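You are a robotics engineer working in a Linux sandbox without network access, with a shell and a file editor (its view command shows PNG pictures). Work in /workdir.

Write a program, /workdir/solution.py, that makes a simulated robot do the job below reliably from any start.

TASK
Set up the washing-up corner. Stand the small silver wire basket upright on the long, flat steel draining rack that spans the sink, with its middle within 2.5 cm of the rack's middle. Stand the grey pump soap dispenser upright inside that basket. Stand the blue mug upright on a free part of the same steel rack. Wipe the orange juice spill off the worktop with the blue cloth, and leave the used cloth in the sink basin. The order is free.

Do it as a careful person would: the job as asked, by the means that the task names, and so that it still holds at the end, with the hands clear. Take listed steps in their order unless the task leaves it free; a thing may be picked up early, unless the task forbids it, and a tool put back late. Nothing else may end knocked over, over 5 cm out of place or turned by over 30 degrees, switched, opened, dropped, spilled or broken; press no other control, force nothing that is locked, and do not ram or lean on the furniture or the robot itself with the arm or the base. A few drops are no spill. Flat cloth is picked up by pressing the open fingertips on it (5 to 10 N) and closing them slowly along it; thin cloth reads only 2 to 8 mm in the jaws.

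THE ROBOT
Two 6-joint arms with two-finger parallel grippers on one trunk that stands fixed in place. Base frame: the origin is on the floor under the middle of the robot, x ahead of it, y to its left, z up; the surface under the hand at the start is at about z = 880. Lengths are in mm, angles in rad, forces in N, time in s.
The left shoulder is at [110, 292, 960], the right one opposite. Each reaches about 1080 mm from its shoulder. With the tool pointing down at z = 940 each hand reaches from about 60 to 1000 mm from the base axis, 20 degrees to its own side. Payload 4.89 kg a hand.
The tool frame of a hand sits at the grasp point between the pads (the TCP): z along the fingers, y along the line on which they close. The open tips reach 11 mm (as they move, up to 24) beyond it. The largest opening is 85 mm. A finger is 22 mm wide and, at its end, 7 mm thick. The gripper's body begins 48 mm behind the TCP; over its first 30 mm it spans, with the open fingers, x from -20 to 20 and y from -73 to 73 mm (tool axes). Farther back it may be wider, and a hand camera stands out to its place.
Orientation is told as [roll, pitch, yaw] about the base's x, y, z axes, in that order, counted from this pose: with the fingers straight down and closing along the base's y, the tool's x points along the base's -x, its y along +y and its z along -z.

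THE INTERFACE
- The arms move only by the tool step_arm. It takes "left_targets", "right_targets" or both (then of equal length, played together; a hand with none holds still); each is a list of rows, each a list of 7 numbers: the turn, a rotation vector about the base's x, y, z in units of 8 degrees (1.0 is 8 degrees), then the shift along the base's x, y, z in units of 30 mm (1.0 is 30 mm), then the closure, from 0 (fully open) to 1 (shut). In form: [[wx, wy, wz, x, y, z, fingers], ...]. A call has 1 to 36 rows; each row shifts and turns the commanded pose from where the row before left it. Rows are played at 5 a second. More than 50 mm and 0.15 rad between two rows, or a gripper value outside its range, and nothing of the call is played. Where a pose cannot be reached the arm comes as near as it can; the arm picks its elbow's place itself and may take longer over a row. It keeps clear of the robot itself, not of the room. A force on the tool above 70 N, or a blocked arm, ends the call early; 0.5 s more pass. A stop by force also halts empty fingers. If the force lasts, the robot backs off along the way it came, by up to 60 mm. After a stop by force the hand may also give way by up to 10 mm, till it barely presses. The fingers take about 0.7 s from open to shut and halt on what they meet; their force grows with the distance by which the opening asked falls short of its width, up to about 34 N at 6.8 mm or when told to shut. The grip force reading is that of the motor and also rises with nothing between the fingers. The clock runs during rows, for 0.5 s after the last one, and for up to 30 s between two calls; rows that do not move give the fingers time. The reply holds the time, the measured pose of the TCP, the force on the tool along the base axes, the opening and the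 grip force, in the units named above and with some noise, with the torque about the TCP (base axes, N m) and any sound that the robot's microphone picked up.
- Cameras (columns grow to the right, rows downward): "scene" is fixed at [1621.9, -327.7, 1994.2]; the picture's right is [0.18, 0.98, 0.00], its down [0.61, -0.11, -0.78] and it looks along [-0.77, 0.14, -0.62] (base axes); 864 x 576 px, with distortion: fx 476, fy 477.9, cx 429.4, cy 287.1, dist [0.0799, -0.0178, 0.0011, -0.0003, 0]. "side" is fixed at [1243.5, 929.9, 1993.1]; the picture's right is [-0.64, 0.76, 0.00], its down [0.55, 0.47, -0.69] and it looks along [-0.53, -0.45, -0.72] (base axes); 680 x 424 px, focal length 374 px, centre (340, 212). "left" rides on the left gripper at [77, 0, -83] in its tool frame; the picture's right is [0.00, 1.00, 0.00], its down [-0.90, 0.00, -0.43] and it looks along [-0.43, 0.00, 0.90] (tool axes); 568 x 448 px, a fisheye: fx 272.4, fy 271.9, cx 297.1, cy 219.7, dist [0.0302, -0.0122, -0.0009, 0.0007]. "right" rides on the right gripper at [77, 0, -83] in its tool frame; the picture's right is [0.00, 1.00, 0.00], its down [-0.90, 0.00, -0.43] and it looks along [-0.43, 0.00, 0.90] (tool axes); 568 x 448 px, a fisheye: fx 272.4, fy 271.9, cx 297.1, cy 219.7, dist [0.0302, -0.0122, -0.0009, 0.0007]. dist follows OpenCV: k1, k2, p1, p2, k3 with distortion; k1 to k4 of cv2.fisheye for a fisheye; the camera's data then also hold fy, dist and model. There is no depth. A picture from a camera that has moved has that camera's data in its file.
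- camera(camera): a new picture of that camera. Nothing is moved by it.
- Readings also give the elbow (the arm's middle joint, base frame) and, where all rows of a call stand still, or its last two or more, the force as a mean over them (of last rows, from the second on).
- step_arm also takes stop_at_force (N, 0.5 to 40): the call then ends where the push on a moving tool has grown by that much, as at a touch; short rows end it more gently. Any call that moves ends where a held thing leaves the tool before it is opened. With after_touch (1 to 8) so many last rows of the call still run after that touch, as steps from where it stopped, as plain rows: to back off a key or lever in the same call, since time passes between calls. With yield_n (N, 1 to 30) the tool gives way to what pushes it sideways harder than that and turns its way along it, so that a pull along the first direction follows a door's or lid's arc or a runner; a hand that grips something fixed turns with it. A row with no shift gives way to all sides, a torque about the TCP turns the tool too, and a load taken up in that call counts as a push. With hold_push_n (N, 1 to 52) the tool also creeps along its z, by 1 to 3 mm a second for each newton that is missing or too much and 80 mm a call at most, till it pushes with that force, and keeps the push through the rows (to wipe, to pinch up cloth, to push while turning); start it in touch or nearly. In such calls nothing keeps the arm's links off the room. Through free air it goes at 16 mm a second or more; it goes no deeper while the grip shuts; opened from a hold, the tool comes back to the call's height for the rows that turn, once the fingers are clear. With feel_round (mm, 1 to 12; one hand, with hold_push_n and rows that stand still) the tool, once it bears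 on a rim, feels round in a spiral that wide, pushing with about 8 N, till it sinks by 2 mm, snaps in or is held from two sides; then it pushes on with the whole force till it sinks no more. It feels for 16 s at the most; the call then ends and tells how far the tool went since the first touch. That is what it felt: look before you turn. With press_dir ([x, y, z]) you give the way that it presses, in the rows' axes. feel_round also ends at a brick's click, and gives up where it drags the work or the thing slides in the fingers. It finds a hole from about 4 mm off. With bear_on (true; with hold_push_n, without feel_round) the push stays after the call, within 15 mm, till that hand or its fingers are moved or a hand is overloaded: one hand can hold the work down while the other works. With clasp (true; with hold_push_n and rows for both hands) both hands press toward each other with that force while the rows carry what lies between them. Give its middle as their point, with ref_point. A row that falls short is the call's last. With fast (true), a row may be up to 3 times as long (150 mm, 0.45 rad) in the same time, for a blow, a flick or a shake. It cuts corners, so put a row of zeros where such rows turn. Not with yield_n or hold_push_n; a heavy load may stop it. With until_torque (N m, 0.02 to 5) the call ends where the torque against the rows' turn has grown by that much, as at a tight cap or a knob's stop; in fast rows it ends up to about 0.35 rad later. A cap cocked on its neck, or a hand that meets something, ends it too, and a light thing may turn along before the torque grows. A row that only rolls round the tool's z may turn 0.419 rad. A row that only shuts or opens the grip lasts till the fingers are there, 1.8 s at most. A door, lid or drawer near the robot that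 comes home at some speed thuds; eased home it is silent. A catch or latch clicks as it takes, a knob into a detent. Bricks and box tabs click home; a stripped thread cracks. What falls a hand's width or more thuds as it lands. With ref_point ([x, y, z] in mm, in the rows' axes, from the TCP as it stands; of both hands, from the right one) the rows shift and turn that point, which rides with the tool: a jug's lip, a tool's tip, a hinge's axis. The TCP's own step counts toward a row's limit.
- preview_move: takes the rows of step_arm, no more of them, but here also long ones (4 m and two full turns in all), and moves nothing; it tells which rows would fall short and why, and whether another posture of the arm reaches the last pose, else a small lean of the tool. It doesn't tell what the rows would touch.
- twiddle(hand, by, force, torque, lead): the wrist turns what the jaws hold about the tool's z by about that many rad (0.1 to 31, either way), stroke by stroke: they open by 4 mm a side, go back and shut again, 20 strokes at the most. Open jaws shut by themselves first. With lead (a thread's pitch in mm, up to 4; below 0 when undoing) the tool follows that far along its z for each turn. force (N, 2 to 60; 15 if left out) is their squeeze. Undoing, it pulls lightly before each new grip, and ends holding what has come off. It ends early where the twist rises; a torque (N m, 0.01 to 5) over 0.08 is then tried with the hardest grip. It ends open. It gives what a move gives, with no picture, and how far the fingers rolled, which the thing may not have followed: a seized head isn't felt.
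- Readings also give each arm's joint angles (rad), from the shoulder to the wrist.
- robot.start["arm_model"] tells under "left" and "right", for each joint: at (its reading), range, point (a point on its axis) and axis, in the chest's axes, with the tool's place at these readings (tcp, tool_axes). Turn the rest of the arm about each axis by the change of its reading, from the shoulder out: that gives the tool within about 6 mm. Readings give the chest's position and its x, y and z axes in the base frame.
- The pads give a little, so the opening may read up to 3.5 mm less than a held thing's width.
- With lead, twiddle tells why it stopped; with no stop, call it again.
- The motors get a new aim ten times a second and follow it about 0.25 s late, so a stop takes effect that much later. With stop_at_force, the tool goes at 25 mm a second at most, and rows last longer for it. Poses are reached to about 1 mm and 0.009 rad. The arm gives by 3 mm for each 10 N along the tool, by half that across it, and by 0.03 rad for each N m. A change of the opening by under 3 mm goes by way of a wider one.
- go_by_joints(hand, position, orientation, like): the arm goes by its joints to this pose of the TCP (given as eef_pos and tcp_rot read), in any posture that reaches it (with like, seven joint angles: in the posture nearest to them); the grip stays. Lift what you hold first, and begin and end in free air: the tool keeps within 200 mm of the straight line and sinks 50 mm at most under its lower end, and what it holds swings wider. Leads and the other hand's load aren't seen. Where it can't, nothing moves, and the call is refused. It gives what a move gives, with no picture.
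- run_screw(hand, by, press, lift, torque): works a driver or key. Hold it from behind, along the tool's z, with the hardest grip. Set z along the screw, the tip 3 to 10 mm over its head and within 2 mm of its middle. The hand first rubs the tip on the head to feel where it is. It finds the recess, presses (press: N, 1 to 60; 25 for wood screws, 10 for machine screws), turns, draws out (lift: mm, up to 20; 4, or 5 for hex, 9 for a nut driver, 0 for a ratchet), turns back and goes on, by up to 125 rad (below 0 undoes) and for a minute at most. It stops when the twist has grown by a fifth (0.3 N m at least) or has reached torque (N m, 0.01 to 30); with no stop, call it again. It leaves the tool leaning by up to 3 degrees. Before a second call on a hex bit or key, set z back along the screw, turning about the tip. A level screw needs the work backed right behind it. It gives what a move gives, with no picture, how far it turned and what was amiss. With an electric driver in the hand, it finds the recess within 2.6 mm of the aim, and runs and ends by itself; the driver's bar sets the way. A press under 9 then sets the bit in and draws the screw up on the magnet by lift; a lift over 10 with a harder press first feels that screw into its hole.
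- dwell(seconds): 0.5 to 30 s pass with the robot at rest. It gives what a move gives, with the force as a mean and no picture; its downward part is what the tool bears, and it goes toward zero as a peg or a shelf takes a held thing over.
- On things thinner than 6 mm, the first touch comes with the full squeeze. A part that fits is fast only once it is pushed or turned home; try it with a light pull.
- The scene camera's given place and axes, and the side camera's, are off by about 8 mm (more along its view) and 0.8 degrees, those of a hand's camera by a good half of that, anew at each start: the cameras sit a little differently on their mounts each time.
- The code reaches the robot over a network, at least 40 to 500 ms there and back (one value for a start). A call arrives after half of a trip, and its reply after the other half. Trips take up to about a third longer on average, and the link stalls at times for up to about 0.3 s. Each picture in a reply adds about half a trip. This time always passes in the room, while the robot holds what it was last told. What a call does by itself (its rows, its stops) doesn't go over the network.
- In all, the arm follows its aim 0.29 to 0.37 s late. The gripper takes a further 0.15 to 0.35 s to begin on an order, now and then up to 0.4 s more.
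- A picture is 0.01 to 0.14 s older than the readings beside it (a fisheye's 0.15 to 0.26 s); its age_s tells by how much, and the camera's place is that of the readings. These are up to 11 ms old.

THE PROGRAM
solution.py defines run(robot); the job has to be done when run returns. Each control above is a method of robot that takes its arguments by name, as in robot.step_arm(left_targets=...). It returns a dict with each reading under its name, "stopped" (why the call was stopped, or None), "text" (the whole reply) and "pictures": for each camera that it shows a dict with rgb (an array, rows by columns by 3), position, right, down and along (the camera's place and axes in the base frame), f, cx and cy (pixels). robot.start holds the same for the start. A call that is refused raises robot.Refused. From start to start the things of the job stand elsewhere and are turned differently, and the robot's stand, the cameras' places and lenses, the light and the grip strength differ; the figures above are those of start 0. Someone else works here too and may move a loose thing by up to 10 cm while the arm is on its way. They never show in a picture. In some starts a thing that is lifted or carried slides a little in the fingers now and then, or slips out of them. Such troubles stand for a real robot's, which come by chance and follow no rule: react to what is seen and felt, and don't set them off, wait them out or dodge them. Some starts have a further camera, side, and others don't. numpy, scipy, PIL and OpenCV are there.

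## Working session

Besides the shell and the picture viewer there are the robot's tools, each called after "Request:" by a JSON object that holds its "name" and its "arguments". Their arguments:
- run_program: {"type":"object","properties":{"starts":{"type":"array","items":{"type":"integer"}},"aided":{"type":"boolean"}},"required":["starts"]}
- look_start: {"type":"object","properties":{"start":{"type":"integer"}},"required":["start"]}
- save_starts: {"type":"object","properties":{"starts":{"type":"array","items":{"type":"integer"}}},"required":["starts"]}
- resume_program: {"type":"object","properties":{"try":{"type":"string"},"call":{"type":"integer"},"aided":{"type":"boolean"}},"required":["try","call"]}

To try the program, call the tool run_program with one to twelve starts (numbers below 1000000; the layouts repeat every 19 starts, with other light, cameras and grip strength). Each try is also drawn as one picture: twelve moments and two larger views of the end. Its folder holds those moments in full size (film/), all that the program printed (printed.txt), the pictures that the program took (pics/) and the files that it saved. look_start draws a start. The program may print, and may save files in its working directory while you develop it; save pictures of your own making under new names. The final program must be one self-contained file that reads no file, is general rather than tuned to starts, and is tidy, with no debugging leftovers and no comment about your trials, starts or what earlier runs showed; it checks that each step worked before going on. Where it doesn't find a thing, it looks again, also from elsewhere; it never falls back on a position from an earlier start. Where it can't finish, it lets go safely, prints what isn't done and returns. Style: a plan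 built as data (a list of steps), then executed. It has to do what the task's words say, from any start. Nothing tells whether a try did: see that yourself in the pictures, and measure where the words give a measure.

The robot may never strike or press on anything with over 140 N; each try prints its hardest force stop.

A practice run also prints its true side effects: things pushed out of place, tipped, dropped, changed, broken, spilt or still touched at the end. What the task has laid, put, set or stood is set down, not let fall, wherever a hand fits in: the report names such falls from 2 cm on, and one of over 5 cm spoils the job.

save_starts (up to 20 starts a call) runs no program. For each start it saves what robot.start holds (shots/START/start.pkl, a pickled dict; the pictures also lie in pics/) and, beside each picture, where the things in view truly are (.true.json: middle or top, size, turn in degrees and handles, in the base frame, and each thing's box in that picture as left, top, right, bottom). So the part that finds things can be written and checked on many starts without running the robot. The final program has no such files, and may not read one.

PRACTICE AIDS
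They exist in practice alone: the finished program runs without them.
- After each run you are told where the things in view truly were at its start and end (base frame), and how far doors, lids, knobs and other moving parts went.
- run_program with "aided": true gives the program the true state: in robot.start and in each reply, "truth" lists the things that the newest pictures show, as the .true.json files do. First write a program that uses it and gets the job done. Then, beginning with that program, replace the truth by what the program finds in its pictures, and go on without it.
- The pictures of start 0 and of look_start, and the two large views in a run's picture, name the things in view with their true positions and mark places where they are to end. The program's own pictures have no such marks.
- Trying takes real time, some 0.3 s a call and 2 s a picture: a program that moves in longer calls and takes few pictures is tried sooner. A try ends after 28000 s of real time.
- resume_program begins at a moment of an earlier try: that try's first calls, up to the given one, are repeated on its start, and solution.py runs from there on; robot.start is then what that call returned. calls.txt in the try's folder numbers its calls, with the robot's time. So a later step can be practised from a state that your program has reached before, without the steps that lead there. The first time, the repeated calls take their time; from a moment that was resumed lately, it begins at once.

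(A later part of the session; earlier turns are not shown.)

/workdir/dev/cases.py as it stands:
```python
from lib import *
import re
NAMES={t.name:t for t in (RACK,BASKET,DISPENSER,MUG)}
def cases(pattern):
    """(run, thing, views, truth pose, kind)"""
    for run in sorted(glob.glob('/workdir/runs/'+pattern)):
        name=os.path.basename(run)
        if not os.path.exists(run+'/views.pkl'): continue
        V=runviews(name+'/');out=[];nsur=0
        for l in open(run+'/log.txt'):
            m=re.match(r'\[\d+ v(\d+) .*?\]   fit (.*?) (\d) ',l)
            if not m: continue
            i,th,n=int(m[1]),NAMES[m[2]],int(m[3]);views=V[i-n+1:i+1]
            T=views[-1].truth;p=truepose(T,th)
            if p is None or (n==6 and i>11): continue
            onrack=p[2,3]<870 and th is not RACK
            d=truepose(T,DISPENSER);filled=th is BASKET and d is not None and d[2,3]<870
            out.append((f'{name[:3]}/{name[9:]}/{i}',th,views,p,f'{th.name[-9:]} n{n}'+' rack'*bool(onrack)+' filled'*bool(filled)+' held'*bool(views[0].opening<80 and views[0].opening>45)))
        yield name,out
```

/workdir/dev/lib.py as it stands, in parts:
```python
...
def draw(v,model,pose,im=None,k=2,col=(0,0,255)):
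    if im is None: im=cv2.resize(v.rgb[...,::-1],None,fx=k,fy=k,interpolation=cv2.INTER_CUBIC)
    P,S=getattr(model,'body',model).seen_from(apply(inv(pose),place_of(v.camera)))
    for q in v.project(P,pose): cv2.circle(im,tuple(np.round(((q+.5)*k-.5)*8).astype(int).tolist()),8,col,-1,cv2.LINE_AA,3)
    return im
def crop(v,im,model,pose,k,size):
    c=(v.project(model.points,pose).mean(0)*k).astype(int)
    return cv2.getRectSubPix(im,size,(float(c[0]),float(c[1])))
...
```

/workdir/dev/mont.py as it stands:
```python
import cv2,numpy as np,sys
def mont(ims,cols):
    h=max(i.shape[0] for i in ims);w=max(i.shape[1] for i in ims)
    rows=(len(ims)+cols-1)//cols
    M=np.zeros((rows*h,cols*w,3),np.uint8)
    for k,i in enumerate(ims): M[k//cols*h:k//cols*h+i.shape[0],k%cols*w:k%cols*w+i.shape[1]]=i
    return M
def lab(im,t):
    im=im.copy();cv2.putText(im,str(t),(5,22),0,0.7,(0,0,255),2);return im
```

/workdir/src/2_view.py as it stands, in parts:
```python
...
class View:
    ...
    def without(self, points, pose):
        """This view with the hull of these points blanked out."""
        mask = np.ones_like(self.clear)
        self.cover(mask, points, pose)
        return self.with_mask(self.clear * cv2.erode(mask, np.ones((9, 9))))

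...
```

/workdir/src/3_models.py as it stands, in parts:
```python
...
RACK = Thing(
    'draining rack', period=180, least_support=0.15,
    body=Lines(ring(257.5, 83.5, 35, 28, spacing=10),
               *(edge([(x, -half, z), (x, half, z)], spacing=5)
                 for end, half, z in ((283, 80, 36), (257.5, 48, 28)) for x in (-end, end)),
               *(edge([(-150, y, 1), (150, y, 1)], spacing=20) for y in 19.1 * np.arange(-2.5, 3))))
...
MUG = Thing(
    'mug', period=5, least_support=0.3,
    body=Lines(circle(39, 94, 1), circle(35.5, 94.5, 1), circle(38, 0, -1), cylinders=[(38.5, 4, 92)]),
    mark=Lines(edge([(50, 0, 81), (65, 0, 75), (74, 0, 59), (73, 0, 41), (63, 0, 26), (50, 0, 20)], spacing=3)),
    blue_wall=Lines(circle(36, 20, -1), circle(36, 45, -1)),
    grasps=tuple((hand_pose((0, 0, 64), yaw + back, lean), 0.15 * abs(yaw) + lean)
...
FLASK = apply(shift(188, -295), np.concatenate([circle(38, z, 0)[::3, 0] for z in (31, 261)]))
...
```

```bash
cd /workdir; cat src/4_*.py src/5_*.py src/6_*.py
```

```text
# ---------------------------------------------------------------- camera calibration

def mount_by_fingers(view):
    """The camera's pose on the hand, shifted till the open fingers show where they are."""
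    whole = [view.with_mask(np.ones_like(view.clear))]
    fits = [refine(OPEN_FINGERS, whole, view.hand @ shift(*offset), (4, 4, 4, 0, 0, 0), blurs=(6, 4) + BLURS)
            for offset in product((-4, 4), repeat=3)]
    pose = max(fits, key=lambda fit: support(OPEN_FINGERS, whole, fit))
    return inv(pose) @ view.camera if support(OPEN_FINGERS, whole, pose) > 0.5 else view.mount


def mount_by_corners(views):
    """The camera's pose on the hand, turned about the fingers till corners seen in two views meet."""
    pairs, rays = matching_corners(views)
    hands = np.array([view.hand for view in views])

    def turned(angles):
        return nudges([0, 0, 0, *angles])[0] @ views[0].mount

    def misfit(angles):
        cameras = (hands @ turned(angles))[pairs]
        normals = np.cross(*np.einsum('nkij,nkj->kni', cameras[..., :3, :3], rays))
        baselines = cameras[:, 1, :3, 3] - cameras[:, 0, :3, 3]
        return np.r_[(baselines * normals).sum(1) / np.linalg.norm(normals, axis=1), angles]

    best = np.zeros(3)
    for scale in (3.0, 1.0, 0.4) if len(pairs) >= 40 else ():
        best = least_squares(misfit, best, loss='cauchy', f_scale=scale).x
    return turned(best)


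def matching_corners(views, patch=8, reach=13):
    """Pairs of views that show the same corner on the worktop, and their rays to it."""
    grid, z, rim = Map(WORK_AREA, 1.3), WORKTOP + 5, patch + reach
    flat, usable, pairs, rays = [], [], [], []
    for view in views:
        pixels = grid.pixels(view, z)
        flat.append(view.sample(cv2.cvtColor(view.rgb, cv2.COLOR_RGB2GRAY).astype(np.float32), pixels))
        usable.append(cv2.erode((view.sample(view.clear, pixels) > 0.99).astype(np.uint8),
                                np.ones((2 * rim + 3,) * 2), borderValue=0))
    for i, j in combinations(range(len(views)), 2):
        corners = cv2.goodFeaturesToTrack(flat[i], 250, 0.004, 7, mask=usable[i] & usable[j], blockSize=7)
        for u, v in [] if corners is None else corners[:, 0].astype(int):
            peak = sharp_peak(cv2.matchTemplate(flat[j][v - rim:v + rim + 1, u - rim:u + rim + 1],
                                                flat[i][v - patch:v + patch + 1, u - patch:u + patch + 1],
                                                cv2.TM_CCOEFF_NORMED))
            if peak is not None:
                pairs.append((i, j))
                rays.append([view.ray(view.project([*grid.place(cell), z]))
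                             for view, cell in ((views[i], (u, v)), (views[j], peak - reach + (u, v)))])
    return np.array(pairs), np.array(rays)


def sharp_peak(fit):
    """Column and row of a high peak that falls off to all sides, else None."""
    _, best, _, (u, v) = cv2.minMaxLoc(fit)
    if best < 0.85 or not (0 < u < fit.shape[1] - 1 and 0 < v < fit.shape[0] - 1):
        return None
    p = fit[v - 1:v + 2, u - 1:u + 2].astype(float)
    mixed = (p[0, 0] + p[2, 2] - p[0, 2] - p[2, 0]) / 4
    curve = np.array([[p[1, 0] + p[1, 2] - 2 * best, mixed], [mixed, p[0, 1] + p[2, 1] - 2 * best]])
    steep, shallow = np.linalg.eigvalsh(curve)
    if shallow > min(-0.01, 0.15 * steep):
        return None
    return np.array([u, v]) - np.linalg.solve(curve, [(p[1, 2] - p[1, 0]) / 2, (p[2, 1] - p[0, 1]) / 2])


# ---------------------------------------------------------------- the arm

class Arm:
    """One arm, moved to poses; every move starts from the pose that was last read."""

    def __init__(self, robot, side):
        self.robot, self.side, self.closure = robot, side, 0.0
        self.note(robot.start)
        picture = robot.start['pictures'][side]
        camera = shift(*picture['position'])
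        camera[:3, :3] = Rotation.from_matrix(np.transpose([picture[k] for k in ('right', 'down', 'along')])).as_matrix()
        self.mount = inv(self.pose) @ camera

    def note(self, reply):
        self.reply = reply
        self.pose = shift(*reply[f'{self.side}_eef_pos'])
        self.pose[:3, :3] = Rotation.from_euler('xyz', reply[f'{self.side}_tcp_rot']).as_matrix() @ FINGERS_DOWN[:3, :3]
        self.opening = reply[f'{self.side}_grip_width']

    def rows(self, poses):
        """Rows that lead from the present pose through these."""
        return [[*map(float, rotation_between(a, b) / 8), *map(float, (place_of(b) - place_of(a)) / 30), self.closure]
                for a, b in zip([self.pose, *poses], poses)]

    def send(self, control, rows, **options):
        try:
            return control(**{f'{self.side}_targets': rows}, **options)
        except self.robot.Refused as refusal:
            raise Setback(str(refusal)) from refusal

    def play(self, rows, **options):
        """Plays the rows; True if a touch that was asked for ended them."""
        for first in range(0, len(rows), 36):
            self.note(self.send(self.robot.step_arm, rows[first:first + 36], **options))
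            stopped = self.reply['stopped']
            if stopped and 'stop_at_force' in options and 'as much as was asked' in stopped:
                return True
            if stopped:
                raise Setback(stopped)
        return False

    def move(self, pose, pace=45):
        if max(gap(self.pose, pose)) > 0.5:
            self.play(self.rows(between(self.pose, pose, pace) + [pose]))

    def settle(self, pose):
        """Moves there and takes out what error is left."""
        for _ in range(3):
            if max(gap(self.pose, pose)) > 0.7:
                self.move(pose, 20)
        if max(gap(self.pose, pose)) > 4:
            raise Setback('the hand does not get where it should')

    def feel(self, pose, force, pace=5):
        """Moves slowly; True if it touched something on the way."""
        return self.play(self.rows(between(self.pose, pose, pace)), stop_at_force=force)

    def approach(self, pose):
        """Goes there slowly, through what ought to be free air."""
        start = self.pose
        if self.feel(pose, 7, pace=10):
            self.move(start, 20)
            raise Setback('the hand met something on its way')

    def rise(self):
        self.move(at_height(self.pose, max(self.pose[2, 3], SAFE_HEIGHT)))

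    def travel(self, pose):
        """Goes there over the top of everything."""
        self.rise()
        self.move(at_height(pose, max(pose[2, 3], SAFE_HEIGHT)))
        self.move(pose)

    def reaches(self, *poses):
        way = [step for a, b in zip([self.pose, *poses], poses) for step in between(a, b, 400)]
        return 'every row is in reach' in self.send(self.robot.preview_move, self.rows(way))['text']

    def grip(self, opening):
        self.closure = float(1 - opening / 85)
        self.play(self.rows([self.pose]))

    def pinch(self, force):
        """Shuts the fingers slowly while their tips press on what lies under them."""
        closures = [self.closure] * 3 + [*np.linspace(self.closure, 1, 11)[1:], 1, 1]
        self.closure = 1.0
        self.play([[0.0] * 6 + [float(closure)] for closure in closures], hold_push_n=force)

    def load(self):
        """The weight that hangs on the hand, in N."""
        self.play(self.rows([self.pose] * 8))
        return -self.reply[f'{self.side}_mean force'][2]

    def look(self):
        picture = self.robot.camera(camera=self.side)['pictures'][self.side]
        return View(picture, self.pose, self.opening, self.mount)

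    def viewpoint(self, place, yaw, slant, height=WORKTOP + 420):
        """A pose from which the camera sees this place over the fingers, looking `slant` off the plumb line."""
        back = (height - place[2]) * np.tan(np.radians(slant))
        camera = apply(shift(*place[:2], height) @ turn('z', yaw), (-back, 0, 0))
        pose = hand_pose((0, 0, 0), yaw, slant - 15)
        return shift(*camera - apply(pose, place_of(self.mount))) @ pose


def hand_balls(opening):
    """Centres and radii of balls that hold the hand, in the tool frame."""
    y = opening / 2
    fingers = [(0, side * out, z, radius) for side in (-1, 1)
               for out, z, radius in ((y + 3, 5, 11), (y + 4, -15, 12), (y + 13, -42, 20), (45, -68, 21))]
    return np.array(fingers + [(0, 0, z, 45) for z in (-105, -145, -190, -240)] + [(45, 0, -115, 28), (80, 0, -100, 28)])


def clearance(balls, poses, columns):
    """How near the forearm and the balls, carried through these poses, come to columns given by their tops."""
    poses = np.array(poses)
    forearm = apply(poses, [(0, 0, -242)]) + (-128, 92, 0)
    offsets = np.concatenate([apply(poses, balls[:, :3]), forearm], 1)[..., None, :] - columns
    offsets[..., 2] = np.maximum(offsets[..., 2], 0)
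    return (np.linalg.norm(offsets, axis=-1) - np.r_[balls[:, 3], 65][:, None]).min(initial=np.inf)


def crowding(balls, poses, columns):
    """A cost that grows fast as the clearance falls under 35 mm."""
    return max(0.0, 35 - clearance(balls, poses, columns)) ** 2 / 4


# ---------------------------------------------------------------- what is where

class Scene:
    """Where the things were last seen, and the looking that keeps this true."""

    SURVEY = (((440, 520), 0, -15), ((670, 430), 0, -25), ((640, 200), -45, -10),
              ((450, 190), -90, 0), ((480, -30), -90, -25), ((430, -80), 0, -15))
    SURVEY_SHIFTS = ((0, 0), (-70, 90), (60, -70))

    def __init__(self, arm):
        self.arm, self.surveys = arm, 0
        self.poses, self.patches = {}, {'cloth': None, 'spill': None}
        self.doubted = None           # a thing that may well not be where it is noted

    def complete(self):
        return all(thing in self.poses for thing in THINGS) and all(self.patches.values())

    def survey(self):
        """Looks over the whole worktop, each time from other places, for whatever is missing."""
        offset, views = self.SURVEY_SHIFTS[self.surveys % len(self.SURVEY_SHIFTS)], []
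        for place, yaw, lean in self.SURVEY:
            self.arm.travel(hand_pose((*np.add(place, offset), WORKTOP + 350), yaw, lean))
            views.append(self.arm.look())
        if not self.surveys:
            views = self.remount(views, mount_by_fingers(views[0]))
            views = self.remount(views, mount_by_corners(views))
        self.surveys += 1
        for thing in THINGS:
            if thing not in self.poses:
                self.search(thing, views, SINK_AREA if thing is RACK else WORK_AREA)
        if not self.patches['cloth']:
            self.search_cloth(views, WORK_AREA, WORKTOP + CLOTH_HEIGHT)
        if not self.patches['spill']:
            self.patches['spill'] = widest_patch(views, 'orange', WORK_AREA, WORKTOP, least_radius=15)

    def remount(self, views, mount):
        self.arm.mount = mount
        return [View(view.picture, view.hand, view.opening, mount) for view in views]

    def within(self, thing, place, half_size, middle=(0, 0)):
        """Whether a place lies in a rectangle that is given in a thing's frame."""
        return thing in self.poses and all(np.abs(apply(inv(self.poses[thing]), place)[:2] - middle) < half_size)

    def floor_under(self, place, thing=None):
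        """The height at which a thing comes to rest at this place."""
        if self.within(RACK, place, (245, 300), middle=(0, 385)):
            return BASIN_FLOOR
        floor = RACK_FLOOR if thing is RACK or self.within(RACK, place, (245, 75)) else WORKTOP
        return floor + 5 * (thing is DISPENSER and self.within(BASKET, place, (60, 25)))

    def blank(self, views, thing, points):
        """The views without what these points, given in a thing's frame, enclose."""
        return [view.without(points, self.poses[thing]) for view in views] if thing in self.poses else views

    def search(self, thing, views, area, believed=None):
        """Notes where these views show the thing in this area, or else forgets it."""
        rough = [(pose, self.floor_under(place_of(pose), thing))
                 for floor in (WORKTOP, RACK_FLOOR) for pose in candidates(thing, views, area, floor)]
        pose = best_fit(thing, views, [at_height(pose, z) for pose, z in rough if abs(pose[2, 3] - z) < 10], believed)
        if pose is None:
            self.poses.pop(thing, None)
        else:
            self.poses[thing] = orient(thing, self.blank(views, RACK, FLASK), pose)

    def look_at(self, place):
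        """Two views of a place from well above and from different sides."""
        views = []
        for options in ([(0, 0), (0, 15), (0, 30), (0, 45)], [(-70, 25), (-45, 35), (-30, 45)]):
            poses = [self.arm.viewpoint(place, yaw, slant) for yaw, slant in options]
            self.arm.rise()
            self.arm.travel(next((pose for pose in poses if self.arm.reaches(pose)), poses[-1]))
            views.append(self.arm.look())
        return views

    def locate(self, thing):
        """Finds a thing anew, and with it the things near it; returns the views that show it."""
        for _ in range(2):
            middle = self.pose(thing)
            views = self.look_at(place_of(middle))
            near = {one: self.poses[one] for one in THINGS if one in self.poses and gap(self.poses[one], middle)[0] < 200}
            for one, pose in near.items():
                self.search(one, views, around(place_of(pose), STRAY), None if one is self.doubted else pose)
            self.doubted = None
            if thing in self.poses:
                if any(one not in self.poses for one in near):
                    self.survey()
                return views
        raise Setback(f'the {thing.name} is not to be seen from close by')

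    def pose(self, thing):
        if thing not in self.poses:
            self.survey()
        if thing not in self.poses:
            raise Setback(f'the {thing.name} is not to be seen')
        return self.poses[thing]

    def patch(self, name):
        if not self.patches[name]:
            self.survey()
        if not self.patches[name]:
            raise Setback(f'the {name} is not to be seen')
        return self.patches[name]

    def confirm(self, thing, view):
        """Sharpens a thing's pose with a close view, or finds that it is no longer there."""
        old = self.poses[thing]
        pose = best_fit(thing, [view], candidates(thing, [view], around(place_of(old), STRAY), old[2, 3], 5), old)
        if pose is None or gap(pose, old)[0] > 8:
            self.doubted = thing
            raise Setback(f'the {thing.name} is no longer where it was')
        self.poses[thing] = min((pose @ turn('z', yaw) for yaw in range(0, 360, thing.period)),
                                key=lambda turned: gap(turned, old)[1])

    def search_cloth(self, views, area, z):
        """Notes and returns the widest blue patch that is not the mug or the flask, or None."""
        views = self.blank(self.blank(views, RACK, FLASK), MUG, MUG.points)
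        self.patches['cloth'] = widest_patch(views, 'blue', area, z, least_radius=22)
        return self.patches['cloth']

    def columns(self, *but):
        """The tops of columns that fill the fittings and all known things but these."""
        tops = [apply(pose, FITTINGS if thing is RACK else thing.points[::2])
                for thing, pose in self.poses.items() if thing is RACK or thing not in but]
        return np.concatenate([np.zeros((0, 3)), *tops])
```

```bash
cd /workdir; cat src/7_*.py src/8_*.py; cat dev/hook.py dev/faults.py
```

```text
# ---------------------------------------------------------------- moving rigid things

class Carrier:
    """Picks rigid things up and sets them down, watching how they sit in the fingers."""

    def __init__(self, arm, scene):
        self.arm, self.scene = arm, scene
        self.thing = None             # in the fingers
        self.in_hand = None           # its pose in the tool frame
        self.origin = None            # its pose before it was picked up
        self.homes = {}               # where each thing was picked up first
        self.tried = []               # poses of the hand at which it has got no hold

    def hand_for(self, pose):
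        return pose @ inv(self.in_hand)

    def choose(self, options, margin=15):
        """Of (cost, poses of the hand, result) the cheapest result whose poses are well within reach."""
        for _, poses, result in sorted(options, key=lambda option: option[0]):
            if -135 <= yaw_of(poses[0]) <= 120 and self.arm.reaches(*poses, shift(margin) @ poses[-1]):
                return result
        raise Setback('it is out of reach')

    def choose_grasp(self, thing):
        pose, columns, options = self.scene.pose(thing), self.scene.columns(thing), []
        for grasp, cost in thing.grasps:
            hand = pose @ grasp
            way = [hand @ shift(z=-back) for back in np.linspace(thing.standoffs[0], 0, 5)]
            way += [shift(z=rise) @ near for near in (way[0], hand) for rise in (40, 80)]
            cost += crowding(hand_balls(thing.opening), way, columns) + 0.1 * abs(yaw_of(hand) + 20)
            cost += 100 * max(0.0, -hand[0, 2]) + 20 * max(0.0, hand[1, 2])
            cost += 300 * sum(gap(hand, old)[0] < 15 and abs(hand[:3, 1] @ old[:3, 1]) > 0.85 for old in self.tried)
            options.append((cost, [way[0], hand, way[-1]], grasp))
        return self.choose(options)

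    def pick(self, thing):
        """Takes hold of a thing that has just been located, looking again on the way, and lifts it."""
        arm, scene = self.arm, self.scene
        grasp = self.choose_grasp(thing)

        def standoff(back):
            return scene.poses[thing] @ grasp @ shift(z=-back)

        self.tried.append(standoff(0))
        arm.grip(thing.opening)
        arm.travel(at_height(standoff(thing.standoffs[0]), SAFE_HEIGHT))
        for back in thing.standoffs:
            arm.approach(standoff(back))
            scene.confirm(thing, arm.look())
        arm.settle(standoff(thing.standoffs[-1]))
        arm.approach(standoff(0))
        self.thing, self.in_hand, self.origin = thing, inv(grasp), scene.poses[thing]
        self.homes.setdefault(thing, self.origin)
        arm.grip(0)
        self.check_width()
        self.tried.clear()
        arm.move(shift(z=CARRY_HEIGHT - self.origin[2, 3]) @ arm.pose, 15)
        self.check_hold(slide=18, swing=9)

    def check_width(self):
        if not self.thing.widths[0] <= self.arm.opening <= self.thing.widths[1]:
            raise Setback(f'the {self.thing.name} is not properly between the fingers')

    def check_hold(self, slide=25, swing=15):
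        """Measures how the thing sits in the fingers now; returns the view."""
        self.check_width()
        view = self.arm.look()
        pose = fit_in_hand(self.thing, view, view.hand @ self.in_hand)
        slid, swung = gap(pose, view.hand @ self.in_hand)
        seen = support(self.thing.body, [view], pose) > 1.2 * self.thing.least_support
        if seen:
            self.in_hand = inv(view.hand) @ pose
        if not seen or slid > slide or swung > swing:
            raise Setback(f'the {self.thing.name} has slipped in the fingers')
        return view

    def load_balls(self):
        points = apply(self.in_hand, self.thing.points[::6])
        return np.concatenate([hand_balls(self.arm.opening), np.column_stack([points, np.full(len(points), 4)])])

    def route(self, endings, *ignored):
        """The best way, low if there is room, that ends in one of these lists of hand poses."""
        start, balls, columns, options = self.arm.pose, self.load_balls(), self.scene.columns(self.thing, *ignored), []
        for ending in endings:
            ways = [[*ending], [shift(z=200) @ start, shift(z=200) @ ending[0], *ending]]
            ways += [[shift(130 * np.cos(a), 130 * np.sin(a)) @ start, *ending] for a in np.radians(range(90, 271, 45))]
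            for way in ways:
                poses = [step for a, b in zip([start, *way], way) for step in between(a, b, 40)]
                options.append((4 * len(poses) + crowding(balls, poses[2:] or poses, columns), way))
        return min(options, key=lambda option: option[0])[1]

    def choose_spot(self, base, spots):
        columns, options = self.scene.columns(self.thing, base), []
        for spot in spots:
            hand = self.hand_for(self.scene.poses[base] @ spot)
            way = [hand, shift(z=110) @ hand]
            options.append((0.3 * abs(yaw_of(hand)) + crowding(self.load_balls(), way, columns), way, spot))
        return self.choose(options)

    def place(self, base, spots):
        """Carries the thing over one of these spots on the base, and sets it down there."""
        arm, scene, thing = self.arm, self.scene, self.thing
        spot = self.choose_spot(base, spots)

        def hover():
            return self.hand_for(at_height(scene.poses[base] @ spot, CARRY_HEIGHT))

        endings = [[shift(back, -130) @ hover(), hover()] for back in (-110, -190)]
        for pose in self.route(endings, base)[:-1]:
            arm.move(pose, 30)
        view = self.check_hold()
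        if base is not RACK:
            scene.confirm(base, view.without(thing.points, view.hand @ self.in_hand))
        for _ in range(3):
            arm.move(hover(), 30)
            self.check_hold()
            if max(gap(arm.pose, hover())) < 5:
                break
        arm.settle(hover())
        goal = self.hand_for(scene.poses[base] @ spot)
        touched = self.lower(goal)
        if not touched or arm.pose[2, 3] > goal[2, 3] + 22:
            arm.move(hover(), 15)
            raise Setback(f'the {thing.name} does not come to rest where it should')
        self.release()

    def lower(self, goal):
        """Lowers the thing till it touches, at most a little below this pose of the hand."""
        force = 2.5 + 0.6 * self.thing.weight
        return self.arm.feel(shift(z=18) @ goal, force) or self.arm.feel(shift(z=-22) @ goal, force, pace=2.5)

    def release(self):
        arm, thing = self.arm, self.thing
        pose = arm.pose @ self.in_hand
        floor = self.scene.floor_under(place_of(pose), thing)
        self.scene.poses[thing] = shift(*place_of(pose)[:2], floor) @ turn('z', yaw_of(pose))
        self.thing = None
        arm.grip(thing.opening)
        arm.move(arm.pose @ shift(z=-thing.standoffs[-2]), 20)

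    def put_back(self):
        """Lets go of any thing in the fingers; if it hangs, only once it stands where it stood."""
        arm, thing = self.arm, self.thing
        if thing is None:
            return
        lifted = (arm.pose @ self.in_hand)[2, 3] > self.origin[2, 3] + 3 or arm.load() > 0.5
        if lifted and arm.opening > 1.5 and arm.load() > 0.4 * thing.weight:
            if np.linalg.norm((place_of(arm.pose @ self.in_hand) - place_of(self.origin))[:2]) > 70:
                arm.move(shift(z=40) @ arm.pose, 15)
                for pose in self.route([[self.hand_for(at_height(self.origin, CARRY_HEIGHT + 40))]]):
                    arm.move(pose, 25)
            self.stand_where_it_hangs()
        self.scene.doubted = thing
        self.release()

    def empty_basket(self):
        """Takes the dispenser back to where it first stood if it is in the basket."""
        scene = self.scene
        if DISPENSER in self.homes and scene.within(BASKET, place_of(scene.pose(DISPENSER)), (60, 25)):
            self.pick(DISPENSER)
            self.origin = self.homes[DISPENSER]
            self.put_back()
            scene.locate(BASKET)

    def stand_where_it_hangs(self):
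        """Lowers the thing onto its lowest edge and tips it upright about that edge."""
        arm, force = self.arm, 2.5 + 0.6 * self.thing.weight
        arm.feel(shift(z=self.origin[2, 3] - 25 - (arm.pose @ self.in_hand)[2, 3]) @ arm.pose, force, pace=3)
        view = arm.look()
        pose = fit_in_hand(self.thing, view, view.hand @ self.in_hand)
        if tilt_of(pose) > 6 and support(self.thing.body, [view], pose) > self.thing.least_support:
            points = apply(pose, self.thing.points)
            lowest = points[points[:, 2] < points[:, 2].min() + 3].mean(0)
            pivot = lowest + pose[:3, 2] * (self.origin[2, 3] - lowest[2]) / pose[2, 2]
            righting = nudges([0, 0, 0, *rotation_between(pose, turn('z', yaw_of(pose)))])[0]
            arm.move(shift(*pivot + 3 * UP) @ righting @ shift(*-pivot) @ arm.pose, 8)
            arm.feel(shift(z=-25) @ arm.pose, force, pace=2.5)
            self.in_hand = inv(view.hand) @ pose


# ---------------------------------------------------------------- the cloth

class Wiper:
    """Pinches up the cloth, wipes with it and lays it down."""

    def __init__(self, arm, scene):
        self.arm, self.scene = arm, scene
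        self.origin = None            # where the cloth lay, as long as it is held

    @property
    def holding(self):
        return self.origin is not None

    def check_hold(self):
        view = self.arm.look()
        ahead = view.project([(x, y, 20) for x in (15, 25, 35) for y in (-12, 0, 12)], view.hand)
        if self.arm.opening < 1 or view.sample(view.pale, ahead).mean() > 0.6:
            self.release()
            raise Setback('the cloth is not in the fingers')

    def release(self):
        place = place_of(self.arm.pose)
        self.scene.patches['cloth'] = Patch(np.r_[place[:2], self.scene.floor_under(place) + CLOTH_HEIGHT])
        self.origin = None
        self.arm.grip(70)

    def pick(self):
        arm, scene = self.arm, self.scene
        place = scene.patch('cloth').middle
        scene.search_cloth(scene.look_at(place), around(place, 220), place[2])
        place = scene.patch('cloth').middle
        arm.grip(85)
        arm.travel(hand_pose((*place[:2], SAFE_HEIGHT)))
        for height in (130, 55):
            arm.approach(hand_pose(place + height * UP))
            if Map(around(place, 18), 4.0).share([arm.look()], 'blue', place[2]).mean() < 0.8:
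                raise Setback('the cloth is no longer where it was')
        if not arm.feel(hand_pose(place - 15 * UP), 5) or arm.pose[2, 3] > place[2] + 40:
            raise Setback('the fingertips do not come down on the cloth')
        arm.pinch(7)
        self.origin = place - CLOTH_HEIGHT * UP
        arm.move(shift(z=100) @ arm.pose, 20)
        arm.move(hand_pose((*place[:2], WORKTOP + 245)), 30)
        self.check_hold()

    def carry(self, pose):
        """Takes the cloth there, picking it up first if need be."""
        if not self.holding:
            self.pick()
        self.arm.move(at_height(self.arm.pose, max(self.arm.pose[2, 3], pose[2, 3])), 30)
        self.arm.move(at_height(pose, self.arm.pose[2, 3]), 35)
        self.check_hold()

    def wipe(self, cells):
        """Rubs the cloth to and fro over these places on the worktop."""
        arm, (low, high) = self.arm, (cells.min(0), cells.max(0))
        lanes = np.linspace(low[0], high[0], 2 * int((high[0] - low[0]) / 30 + 1) + 1)[1::2]
        ends = (low[1] - 25, high[1] + 15)
        corners = [(x, y) for x in lanes for y in (*ends, ends[0])]
        self.carry(hand_pose((*corners[0], WORKTOP + 240)))
        arm.move(hand_pose((*corners[0], WORKTOP + 70)), 25)
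        if not arm.feel(hand_pose((*corners[0], WORKTOP + 10)), 4):
            raise Setback('the cloth does not meet the worktop')
        arm.play(arm.rows([arm.pose] * 2), hold_push_n=6)
        for corner in corners[1:]:
            arm.play(arm.rows(between(arm.pose, hand_pose((*corner, arm.pose[2, 3])), 12)), hold_push_n=6)
        arm.move(at_height(arm.pose, WORKTOP + 270), 30)

    def lay_down(self, place):
        """Lowers the cloth till it lies at this place, and lets go."""
        arm = self.arm
        self.carry(hand_pose((*place[:2], SAFE_HEIGHT), lean=-8))
        arm.move(at_height(arm.pose, WORKTOP + 70), 30)
        if not arm.feel(at_height(arm.pose, place[2]), 4) or arm.pose[2, 3] > place[2] + 90:
            raise Setback('the cloth does not come to lie where it should')
        self.release()
        arm.move(shift(z=120) @ arm.pose, 20)
        arm.rise()

    def put_back(self):
        if self.holding:
            self.lay_down(self.origin)


# ---------------------------------------------------------------- the plan

class Job:
    def __init__(self, robot):
        self.arm, self.idle_arm = Arm(robot, 'left'), Arm(robot, 'right')
        self.scene = Scene(self.arm)
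        self.carrier, self.wiper = Carrier(self.arm, self.scene), Wiper(self.arm, self.scene)


@dataclass
class Step:
    """A part of the job: `do` works towards it, and `holds` looks whether it is reached."""
    text: str
    attempts = 5
    done = False

    def carry_out(self, job):
        self.done = False
        for _ in range(self.attempts):
            try:
                job.carrier.put_back()
                self.do(job)
                self.done = self.holds(job)
            except Setback as setback:
                print(f'{self.text}: {setback}')
            if self.done:
                return


class Survey(Step):
    def do(self, job):
        job.idle_arm.travel(hand_pose((330, -680, WORKTOP + 400)))
        job.arm.grip(85)
        job.scene.survey()
        job.scene.locate(RACK)

    def holds(self, job):
        return job.scene.complete()


@dataclass
class Stand(Step):
    thing: Thing
    base: Thing
    spots: list                   # poses on the base to choose from
    middle: tuple                 # of the oval on the base in which it has to end
    radii: tuple
    set_down = False              # there by the hand, rather than fallen into place

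    def do(self, job):
        job.wiper.put_back()
        job.scene.pose(self.base)
        if not (self.holds(job) and self.set_down):
            self.set_down = False
            if self.thing is BASKET:
                job.carrier.empty_basket()
            job.carrier.pick(self.thing)
            job.carrier.place(self.base, self.spots)
            self.set_down = True

    def holds(self, job):
        return self.shows_in(job.scene.locate(self.thing), job.scene.poses)

    def shows_in(self, views, poses):
        if self.thing not in poses or self.base not in poses:
            return False
        pose = refine(self.thing.body, views, poses[self.thing], (2, 2, 3, 2, 2, 1), shift(z=50))
        x, y, z = apply(inv(poses[self.base]), place_of(pose))
        return tilt_of(pose) < 8 and abs(z) < 14 and np.linalg.norm(np.subtract((x, y), self.middle) / self.radii) < 1


class Wipe(Step):
    left = None                   # the places where juice was seen after wiping

    def do(self, job):
        job.wiper.wipe(job.scene.patch('spill').cells if self.left is None else self.left)

    def holds(self, job):
        spill = job.scene.patch('spill')
        grid = Map((spill.cells.min(0) - 35, spill.cells.max(0) + 35), 2.0)
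        for side in (270, -270):
            job.arm.travel(hand_pose((spill.middle[0], spill.middle[1] + side, SAFE_HEIGHT)))
            view = job.arm.look()
            orange, pale = (grid.share([view], colour, WORKTOP) > 0.5 for colour in ('orange', 'pale'))
            if orange.sum() * grid.cell ** 2 > 40:
                self.left = grid.places(orange)
                return False
            if pale.mean() > 0.9:
                return True
        return False


@dataclass
class Stow(Step):
    place: tuple                  # in the rack's frame

    def do(self, job):
        scene = job.scene
        if job.wiper.holding or scene.floor_under(scene.patch('cloth').middle) != BASIN_FLOOR:
            job.wiper.lay_down(apply(scene.pose(RACK), self.place))

    def holds(self, job):
        place = job.scene.patch('cloth').middle
        job.arm.travel(job.arm.viewpoint(place, 0, 0))
        cloth = job.scene.search_cloth([job.arm.look()], around(place, 120), place[2])
        return cloth is not None and job.scene.floor_under(cloth.middle) == BASIN_FLOOR


@dataclass
class Review(Step):
    steps: list
    attempts = 2

    def do(self, job):
        for step in dropwhile(lambda step: step.done, self.steps):
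            step.carry_out(job)

    def holds(self, job):
        views = job.scene.locate(RACK)
        for step in self.steps:
            step.done = step.shows_in(views, job.scene.poses)
        return all(step.done for step in self.steps)


class Withdraw(Step):
    def do(self, job):
        job.wiper.put_back()
        job.arm.rise()

    def holds(self, job):
        return job.arm.pose[2, 3] > SAFE_HEIGHT - 20


def make_plan():
    on_the_rack = [
        Stand('stand the basket in the middle of the rack', BASKET, RACK,
              [turn('z', yaw) for yaw in (0, 180)], middle=(0, 0), radii=(17, 17)),
        Stand('stand the soap dispenser in the basket', DISPENSER, BASKET,
              [shift(20, 0, 5) @ turn('z', yaw) for yaw in range(0, 360, 90)], middle=(0, 0), radii=(55, 20)),
        Stand('stand the mug on a free part of the rack', MUG, RACK,
              [shift(-165) @ turn('z', yaw) for yaw in range(0, 360, 10)], middle=(-165, 0), radii=(60, 35)),
    ]
    return [
        Survey('find the things'),
        *on_the_rack,
        Wipe('wipe the spill off with the cloth'),
        Stow('leave the cloth in the sink basin', (-95, 280, BASIN_FLOOR - RACK_FLOOR)),
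        Review('see that all still stands on the rack', on_the_rack),
        Withdraw('leave the hands empty and clear'),
    ]


def run(robot):
    job, plan = Job(robot), make_plan()
    for step in plan:
        step.carry_out(job)
    for step in plan:
        if not step.done:
            print(f'Not done: {step.text}')


# ======================================================= DEV HOOK
import pickle as _pk, time as _tm, traceback as _tb
np.set_printoptions(precision=1, suppress=True, linewidth=200)
_T0 = _tm.time(); _LOG = []; _T = {}; _now = [0.0]; _F = []
def _log(*a):
    if not _F: _F.append(open('log.txt', 'w'))
    print(f'[{len(_LOG)} v{len(_V) - 1} t{_now[0]:.0f} r{_tm.time() - _T0:.0f}]', *a, file=_F[0], flush=True)
class _Rec:
    def __init__(s, r): s._r = r; s.start = r.start; s.Refused = r.Refused
    def __getattr__(s, n):
        f = getattr(s._r, n)
        def call(**k):
            o = f(**k); _LOG.append((n, 0, 0)); _now[0] = o.get('time') or _now[0]
            for t in o.get('truth') or []: _T[t['name']] = t
            if n == 'step_arm':
                extra = [l for l in o['text'].split('\n') if not l.startswith(('left_', 'right_', 'chest', 'time', 'left j', 'right j')) and 'so far' not in l]
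                if extra: _log('   TEXT', str(extra)[:150], o['left_eef_pos'], o['left_contact_force'])
            return o
        return call
def _true(th):
    n = {RACK: 'wire draining rack', BASKET: 'wire sponge basket', DISPENSER: 'soap dispenser', MUG: 'mug'}[th]; t = _T.get(n)
    if t is None: return None
    if th is RACK: return shift(*t['top']) @ turn('z', t['yaw'] + 90)
    if th is BASKET: return shift(*t['top']) @ turn('z', t['yaw']) @ shift(-35, 0, -4)
    if th is DISPENSER: return shift(*t['centre']) @ turn('z', t['yaw'] - 90) @ shift(0, 0, -79)
    return shift(*t['centre']) @ turn('z', t['yaw']) @ shift(-19, 0, -47)
def _sp(p, th=None):
    if p is None: return 'None'
    s = f'{place_of(p)} y{yaw_of(p):.0f} t{tilt_of(p):.1f}'
    q = _true(th) if th else None
    return s + (f' ERR {place_of(p) - place_of(q)} {(yaw_of(p) - yaw_of(q) + 180) % 360 - 180:.0f}' if q is not None else '')
def _wrap(owner, name, after=None, before=None):
    f = getattr(owner, name) if owner else globals()[name]
    def g(*a, **k):
        if before: before(*a, **k)
        try: r = f(*a, **k)
        except Setback as e:
            if not getattr(e, 'logged', 0): _log('SETBACK', name, e); e.logged = 1
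            raise
        if after: after(r, *a, **k)
        return r
    if owner: setattr(owner, name, g)
    else: globals()[name] = g
_wrap(None, 'best_fit', lambda r, th, v, *a: _log('  fit', th.name, len(v), _sp(r, th), '' if r is None else f'{support(th.body, v, r):.2f}'))
_wrap(None, 'orient', lambda r, th, *a: _log('  orient', _sp(r, th)) if th is not RACK else 0)
_wrap(None, 'fit_in_hand', lambda r, th, v, e: _log('  hand', th.name, _sp(r, th), f'{support(th.body, [v], r):.2f}', np.array(gap(r, e)), 'w', v.opening))
_wrap(None, 'widest_patch', lambda r, v, c, *a, **k: _log('  patch', c, len(v), r and (r.middle, len(r.cells) * 9)))
_wrap(Scene, 'survey', lambda r, s: _log('survey done; mount', place_of(s.arm.mount)))
_wrap(Scene, 'confirm'); _wrap(Scene, 'locate')
_wrap(Carrier, 'choose_grasp', lambda r, s, th: _log('grasp', th.name, _sp(s.scene.poses[th] @ r), 'clear', round(clearance(hand_balls(th.opening), [s.scene.poses[th] @ r], s.scene.columns(th)))))
_wrap(Carrier, 'route', lambda r, s, *a: _log('route', [_sp(p) for p in r]))
_wrap(Carrier, 'lower', lambda r, s, g: _log('lower', r, 'dz', round(s.arm.pose[2, 3] - g[2, 3], 1), s.arm.reply['left_contact_force']))
for _n in ('pick', 'place', 'stand_where_it_hangs', 'release'): _wrap(Carrier, _n, None, lambda s, *a, n=_n, **k: _log(n))
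for _n in ('pick', 'wipe', 'lay_down'): _wrap(Wiper, _n, None, lambda s, *a, n=_n, **k: _log('cloth', n))
_wrap(Wiper, 'check_hold', lambda r, s: _log('has_cloth', s.arm.opening))
_wrap(Carrier, 'put_back', None, lambda s: s.thing and _log('put_back'))
_wrap(Arm, 'approach')
_wrap(Arm, 'load', lambda r, s: _log('load', r))
_wrap(Arm, 'grip', lambda r, s, o: _log('  grip', o, s.opening))
for _c in (Survey, Stand, Wipe, Stow, Review, Withdraw): _wrap(_c, 'holds', lambda r, s, j: _log('HOLDS', s.text, r))
_V = []
def _seen(r, s):
    _V.append(dict(call=len(_LOG), hand=r.hand, opening=r.opening, mount=r.mount, truth=dict(_T), pic={k: x for k, x in r.picture.items() if k != 'rgb'}))
_wrap(Arm, 'look', _seen)
_run = run; _plan = make_plan
def make_plan(): return [s for i, s in enumerate(_plan()) if i in _STEPS]
def run(robot):
    t0 = _tm.time(); c0 = _tm.process_time()
    try: _run(_Rec(robot))
    except BaseException:
        _log(_tb.format_exc()); raise
    finally:
        _log('END real', round(_tm.time() - t0), 'cpu', round(_tm.process_time() - c0), 'pics', sum(n == 'camera' for n, _, _ in _LOG))
        _pk.dump(_V, open('views.pkl', 'wb'))

# ======================================================= FAULTS
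_LAY = {14: (410, 76), 17: (288, 124), 16: (457, 43), 18: (440, 133), 1: (325, 111), 15: (334, 107), 2: (355, 125), 3: (448, 140), 9: (320, 108), 12: (354, 123), 13: (459, 8), 11: (403, 133)}
_FA = []
def _fire(*key):
    if key in _FA:
        _FA.remove(key); _log('FAULT', key); print('FAULT', key); return True
def _drop(arm):
    arm.grip(85); arm.grip(0); raise Setback('injected drop')
_place0, _lower0, _chk0, _wchk0, _play0, _sholds0 = Carrier.place, Carrier.lower, Carrier.check_hold, Wiper.check_hold, Arm.play, Stand.holds
def _place(s, base, spots):
    for part in (0.35, 0.5, 0.65, 0.8, 1.0):
        if _fire('mid', s.thing, part):
            goal = shift(-110, -130) @ s.hand_for(at_height(s.scene.poses[base] @ s.choose_spot(base, spots), CARRY_HEIGHT))
            way = between(s.arm.pose, goal, 10); s.arm.move(way[int(part * (len(way) - 1))], 30); _drop(s.arm)
    if _fire('lift', s.thing):
        s.arm.move(shift(z=-55) @ s.arm.pose); s.arm.grip(85); s.arm.move(shift(z=130) @ s.arm.pose); _drop(s.arm)
    if _fire('off', s.thing):
        spots = [shift(-45 if s.thing is BASKET else 50, 0 if s.thing is BASKET else -40) @ p for p in spots]
        if s.thing is BASKET: _FA.append(('lie', BASKET))
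    return _place0(s, base, spots)
def _lower(s, goal):
    if _fire('hover', s.thing): _drop(s.arm)
    return _lower0(s, goal)
def _wchk(s):
    y = s.arm.pose[1, 3]
    if y < -50 and _fire('cloth', 'lift') or 100 < y < 400 and _fire('cloth', 'spill') or y > 650 and _fire('cloth', 'sink'):
        s.arm.grip(85); s.arm.play(s.arm.rows([s.arm.pose] * 4)); s.arm.grip(0)
    return _wchk0(s)
def _sholds(s, job):
    r = _sholds0(s, job)
    return True if _fire('lie', s.thing) else r
Carrier.place, Carrier.lower, Wiper.check_hold, Stand.holds = _place, _lower, _wchk, _sholds
Thing.__repr__ = lambda s: s.name
_run2 = run
def run(robot):
    b = next(t for t in robot.start['truth'] if t['name'] == 'wire sponge basket')['top']
    lay = min(_LAY, key=lambda k: np.hypot(*np.subtract(_LAY[k], b[:2])))
    _FA.extend(_FAULTS[lay])
    _run2(robot)
```

```bash
cd /workdir; cat dev/lib.py dev/b4.py; ls runs | tail -12; ls runs/010_start47 | head; ls runs/010_start47/pics | wc -l
```

```text
import sys,pickle,glob,os,time
sys.path.insert(0,'/workdir/dev')
from mont import mont,lab
exec(''.join(open(f).read() for f in sorted(glob.glob('/workdir/src/*.py'))))
np.set_printoptions(precision=1,suppress=True,linewidth=180)
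def oldview(f,mount=None):
    d=pickle.load(open(f,'rb'));H=np.eye(4);H[:3,:3]=d['R'];H[:3,3]=d['p'];p=d['pic']
    if mount is None:
        C=np.eye(4);C[:3,:3]=np.array([p['right'],p['down'],p['along']]).T;C[:3,3]=p['position']
        C[:3,:3]=Rotation.from_matrix(C[:3,:3]).as_matrix();mount=inv(H)@C
    v=View(p,H,85.,mount);v.truth={t['name']:t for t in d['truth'] or []};return v
def survey(run):
    v0=oldview(run+'/v0.pkl');return [oldview(f'{run}/v{k}.pkl',v0.mount) for k in range(6)]
def startview(s,side='left'):
    d=pickle.load(open(f'/workdir/shots/{s}/start.pkl','rb'));p=d['pictures'][side]
    H=np.eye(4);H[:3,:3]=Rotation.from_euler('xyz',d[side+'_tcp_rot']).as_matrix()@FINGERS_DOWN[:3,:3];H[:3,3]=d[side+'_eef_pos']
    C=np.eye(4);C[:3,:3]=np.array([p['right'],p['down'],p['along']]).T;C[:3,3]=p['position'];C[:3,:3]=Rotation.from_matrix(C[:3,:3]).as_matrix()
    return View(p,H,d[side+'_grip_width'],inv(H)@C)
def draw(v,model,pose,im=None,k=2,col=(0,0,255)):
    if im is None: im=cv2.resize(v.rgb[...,::-1],None,fx=k,fy=k,interpolation=cv2.INTER_CUBIC)
    P,S=getattr(model,'body',model).seen_from(apply(inv(pose),place_of(v.camera)))
    for q in v.project(P,pose): cv2.circle(im,tuple(np.round(((q+.5)*k-.5)*8).astype(int).tolist()),8,col,-1,cv2.LINE_AA,3)
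    return im
def crop(v,im,model,pose,k,size):
    c=(v.project(model.points,pose).mean(0)*k).astype(int)
    return cv2.getRectSubPix(im,size,(float(c[0]),float(c[1])))
def showpose(p): return f'{place_of(p)} yaw {yaw_of(p):.1f} tilt {tilt_of(p):.1f}'
AREA=((250,-350),(1000,700))
def truepose(T,model):
    if model is RACK:
        t=T.get('wire draining rack');return None if t is None else shift(*t['top'])@turn('z',t['yaw']+90)
    if model is BASKET:
        t=T.get('wire sponge basket');return None if t is None else shift(*t['top'])@turn('z',t['yaw'])@shift(-35,0,-4)
    if model is DISPENSER:
        t=T.get('soap dispenser');return None if t is None else shift(*t['centre'])@turn('z',t['yaw']-90)@shift(0,0,-79)
    t=T.get('mug');return None if t is None else shift(*t['centre'])@turn('z',t['yaw'])@shift(-19,0,-47)
def calsurvey(run):
    V=survey(run);m=mount_by_fingers(V[0])
    for v in V:v.mount=m
    m2=mount_by_corners(V)
    V=[oldview(f'{run}/v{k}.pkl',m2) for k in range(6)]
    return V
OPEN=dict(b0=38,b1=38,b2=5.6,b3=5.6,b4=5.6,d2=60,d3=58,d4=58,d5=58,m3=78,m4=78,m5=78)
def get(s,n):
    run=f'/workdir/runs/005_start{s}';f=f'{run}/{n}.pkl'
    if not os.path.exists(f):return None
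    v=oldview(f,pickle.load(open(run+'/mount.pk','rb')));v.opening=OPEN.get(n,85);return v

def err(M,p,p0):
    if p is None:return 'None'
    return f"{place_of(p)-place_of(p0)} {(yaw_of(p)-yaw_of(p0)+180)%360-180:.0f}".replace('  ',' ')
def runviews(run):
    run=(glob.glob(f'/workdir/runs/{run}') or glob.glob(f'/workdir/runs/{run}*'))[0]
    D=pickle.load(open(run+'/views.pkl','rb'));F=sorted(glob.glob(run+'/pics/*_left.png'))[-len(D):]
    V=[]
    for i,(d,f) in enumerate(zip(D,F)):
        p=dict(d['pic']);p['rgb']=cv2.imread(f)[...,::-1]
        v=View(p,d['hand'],d['opening'],D[-1]['mount']);v.truth=d['truth'];v.call=d['call'];v.file=f;V.append(v)
    return V
from cases import *
R=[]
for name,C in cases('010_*'):
    rack=None
    for tag,th,views,p,kind in C:
        if th is RACK: rack=p
        if th is not MUG or views[-1].truth['mug']['tilt']>3: continue
        vs=[v.without(FLASK,rack) for v in views]
        q=orient(MUG,vs,p@turn('z',33))
        vs=[v.without(MUG.body.points,p) for v in vs]
        sc=ndimage.gaussian_filter1d([blueness(MUG.mark,vs,p@turn('z',a)) for a in range(0,360,5)],1.5,mode='wrap')
        e=(yaw_of(q)-yaw_of(p)+180)%360-180
        R.append((kind,e,sc[[-1,0,1]].max(),sc[7:-6].max(),blueness(MUG.blue_wall,views,p),tag))
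for k in sorted({r[0] for r in R}):
    a=np.array([r[1:5] for r in R if r[0]==k]);print(k,len(a),'err',np.sort(abs(a[:,0]))[-4:],'true %.2f/%.2f false %.2f/%.2f wall %.2f'%(a[:,1].min(),np.median(a[:,1]),np.median(a[:,2]),a[:,2].max(),a[:,3].min()))
print([(r[5],round(r[1]),round(r[2],2),round(r[3],2)) for r in R if r[2]-r[3]<0.12])
009_start32
009_start34
009_start35
009_start37
010_start33
010_start36
010_start39
010_start47
010_start50
010_start53
010_start54
010_start56
calls.txt
film
film.png
log.txt
pics
printed.txt
solution.py
views.pkl
238
```

```bash
cd /workdir/dev; cat cases.py; time python b4.py
```

```text
from lib import *
import re
NAMES={t.name:t for t in (RACK,BASKET,DISPENSER,MUG)}
def cases(pattern):
    """(run, thing, views, truth pose, kind)"""
    for run in sorted(glob.glob('/workdir/runs/'+pattern)):
        name=os.path.basename(run)
        if not os.path.exists(run+'/views.pkl'): continue
        V=runviews(name+'/');out=[];nsur=0
        for l in open(run+'/log.txt'):
            m=re.match(r'\[\d+ v(\d+) .*?\]   fit (.*?) (\d) ',l)
            if not m: continue
            i,th,n=int(m[1]),NAMES[m[2]],int(m[3]);views=V[i-n+1:i+1]
            T=views[-1].truth;p=truepose(T,th)
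            if p is None or (n==6 and i>11): continue
            onrack=p[2,3]<870 and th is not RACK
            d=truepose(T,DISPENSER);filled=th is BASKET and d is not None and d[2,3]<870
            out.append((f'{name[:3]}/{name[9:]}/{i}',th,views,p,f'{th.name[-9:]} n{n}'+' rack'*bool(onrack)+' filled'*bool(filled)+' held'*bool(views[0].opening<80 and views[0].opening>45)))
        yield name,out
mug n1 48 err [33. 58. 63. 77.] true 0.24/0.62 false 0.50/0.83 wall 0.09
mug n1 rack 2 err [3. 3.] true 0.50/0.53 false 0.30/0.36 wall 0.58
mug n2 27 err [ 3.  7.  7. 37.] true 0.09/0.65 false 0.50/0.52 wall 0.04
mug n2 held 1 err [3.] true 0.65/0.65 false 0.50/0.50 wall 0.59
mug n2 rack 10 err [ 2.  3.  3. 82.] true 0.07/0.63 false 0.10/0.14 wall 0.07
mug n2 rack held 10 err [  2.   3. 132. 137.] true 0.07/0.64 false 0.15/0.15 wall 0.04
mug n6 8 err [3. 3. 3. 3.] true 0.51/0.58 false 0.33/0.50 wall 0.86
[('010/33/7', -7, np.float32(0.58), np.float32(0.47)), ('010/33/69', -7, np.float32(0.5), np.float32(0.4)), ('010/36/79', -37, np.float32(0.09), np.float32(0.11)), ('010/36/80', -77, np.float32(0.24), np.float32(0.83)), ('010/36/81', -17, np.float32(0.44), np.float32(0.34)), ('010/36/86', -82, np.float32(0.07), np.float32(0.09)), ('010/36/180', -137, np.float32(0.07), np.float32(0.15)), ('010/36/241', -132, np.float32(0.07), np.float32(0.15)), ('010/39/29', 3, np.float32(0.57), np.float32(0.5)), ('010/39/30', 58, np.float32(0.49), np.float32(0.5)), ('010/47/29', 3, np.float32(0.57), np.float32(0.5)), ('010/47/30', 63, np.float32(0.51), np.float32(0.5)), ('010/47/33', 33, np.float32(0.5), np.float32(0.5)), ('010/47/58', 3, np.float32(0.62), np.float32(0.5)), ('010/47/74', 3, np.float32(0.62), np.float32(0.5)), ('010/47/100', 3, np.float32(0.62), np.float32(0.5)), ('010/47/104',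 3, np.float32(0.62), np.float32(0.5)), ('010/47/108', 3, np.float32(0.61), np.float32(0.5)), ('010/47/112', 3, np.float32(0.59), np.float32(0.5)), ('010/50/5', -2, np.float32(0.51), np.float32(0.49)), ('010/53/30', 3, np.float32(0.57), np.float32(0.5)), ('010/53/31', 8, np.float32(0.49), np.float32(0.5)), ('010/54/51', 33, np.float32(0.5), np.float32(0.5)), ('010/54/52', 33, np.float32(0.49), np.float32(0.5)), ('010/56/37', 3, np.float32(0.57), np.float32(0.5)), ('010/56/40', 18, np.float32(0.51), np.float32(0.48)), ('010/56/41', 13, np.float32(0.5), np.float32(0.49))]
real	0m29.675s
user	0m27.734s
sys	0m1.189s
```

```bash
cd /workdir/dev; cat > b5.py <<'E'
from cases import *
ims=[]
for name,C in cases('010_*'):
    rack=None
    for tag,th,views,p,kind in C:
        if th is RACK: rack=p
        if th is not MUG or views[-1].truth['mug']['tilt']>3: continue
        if tag in ('010/33/7','010/33/69','010/50/5','010/39/29','010/47/58','010/47/112'):
            for v in views[-3:]:
                w=v.without(FLASK,rack).without(MUG.body.points,p)
                k=4
                a=draw(v,MUG.mark,p,k=k)
                b=cv2.resize(np.dstack([w.blue*255,w.blue*255,(1-w.clear)*120+w.blue*255]).clip(0,255).astype(np.uint8),None,fx=k,fy=k,interpolation=cv2.INTER_NEAREST)
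                b=draw(v,MUG.mark,p,im=b,k=k)
                ims.append(np.vstack([lab(crop(v,a,MUG,p,k,(260,260)),tag),crop(v,b,MUG,p,k,(260,260))]))
print(len(ims))
while len(ims)%7: ims.append(ims[0]*0)
cv2.imwrite('/workdir/v/b5.png',np.vstack([np.hstack(ims[i:i+7]) for i in range(0,len(ims),7)]))
E
python b5.py
```

```text
9
```

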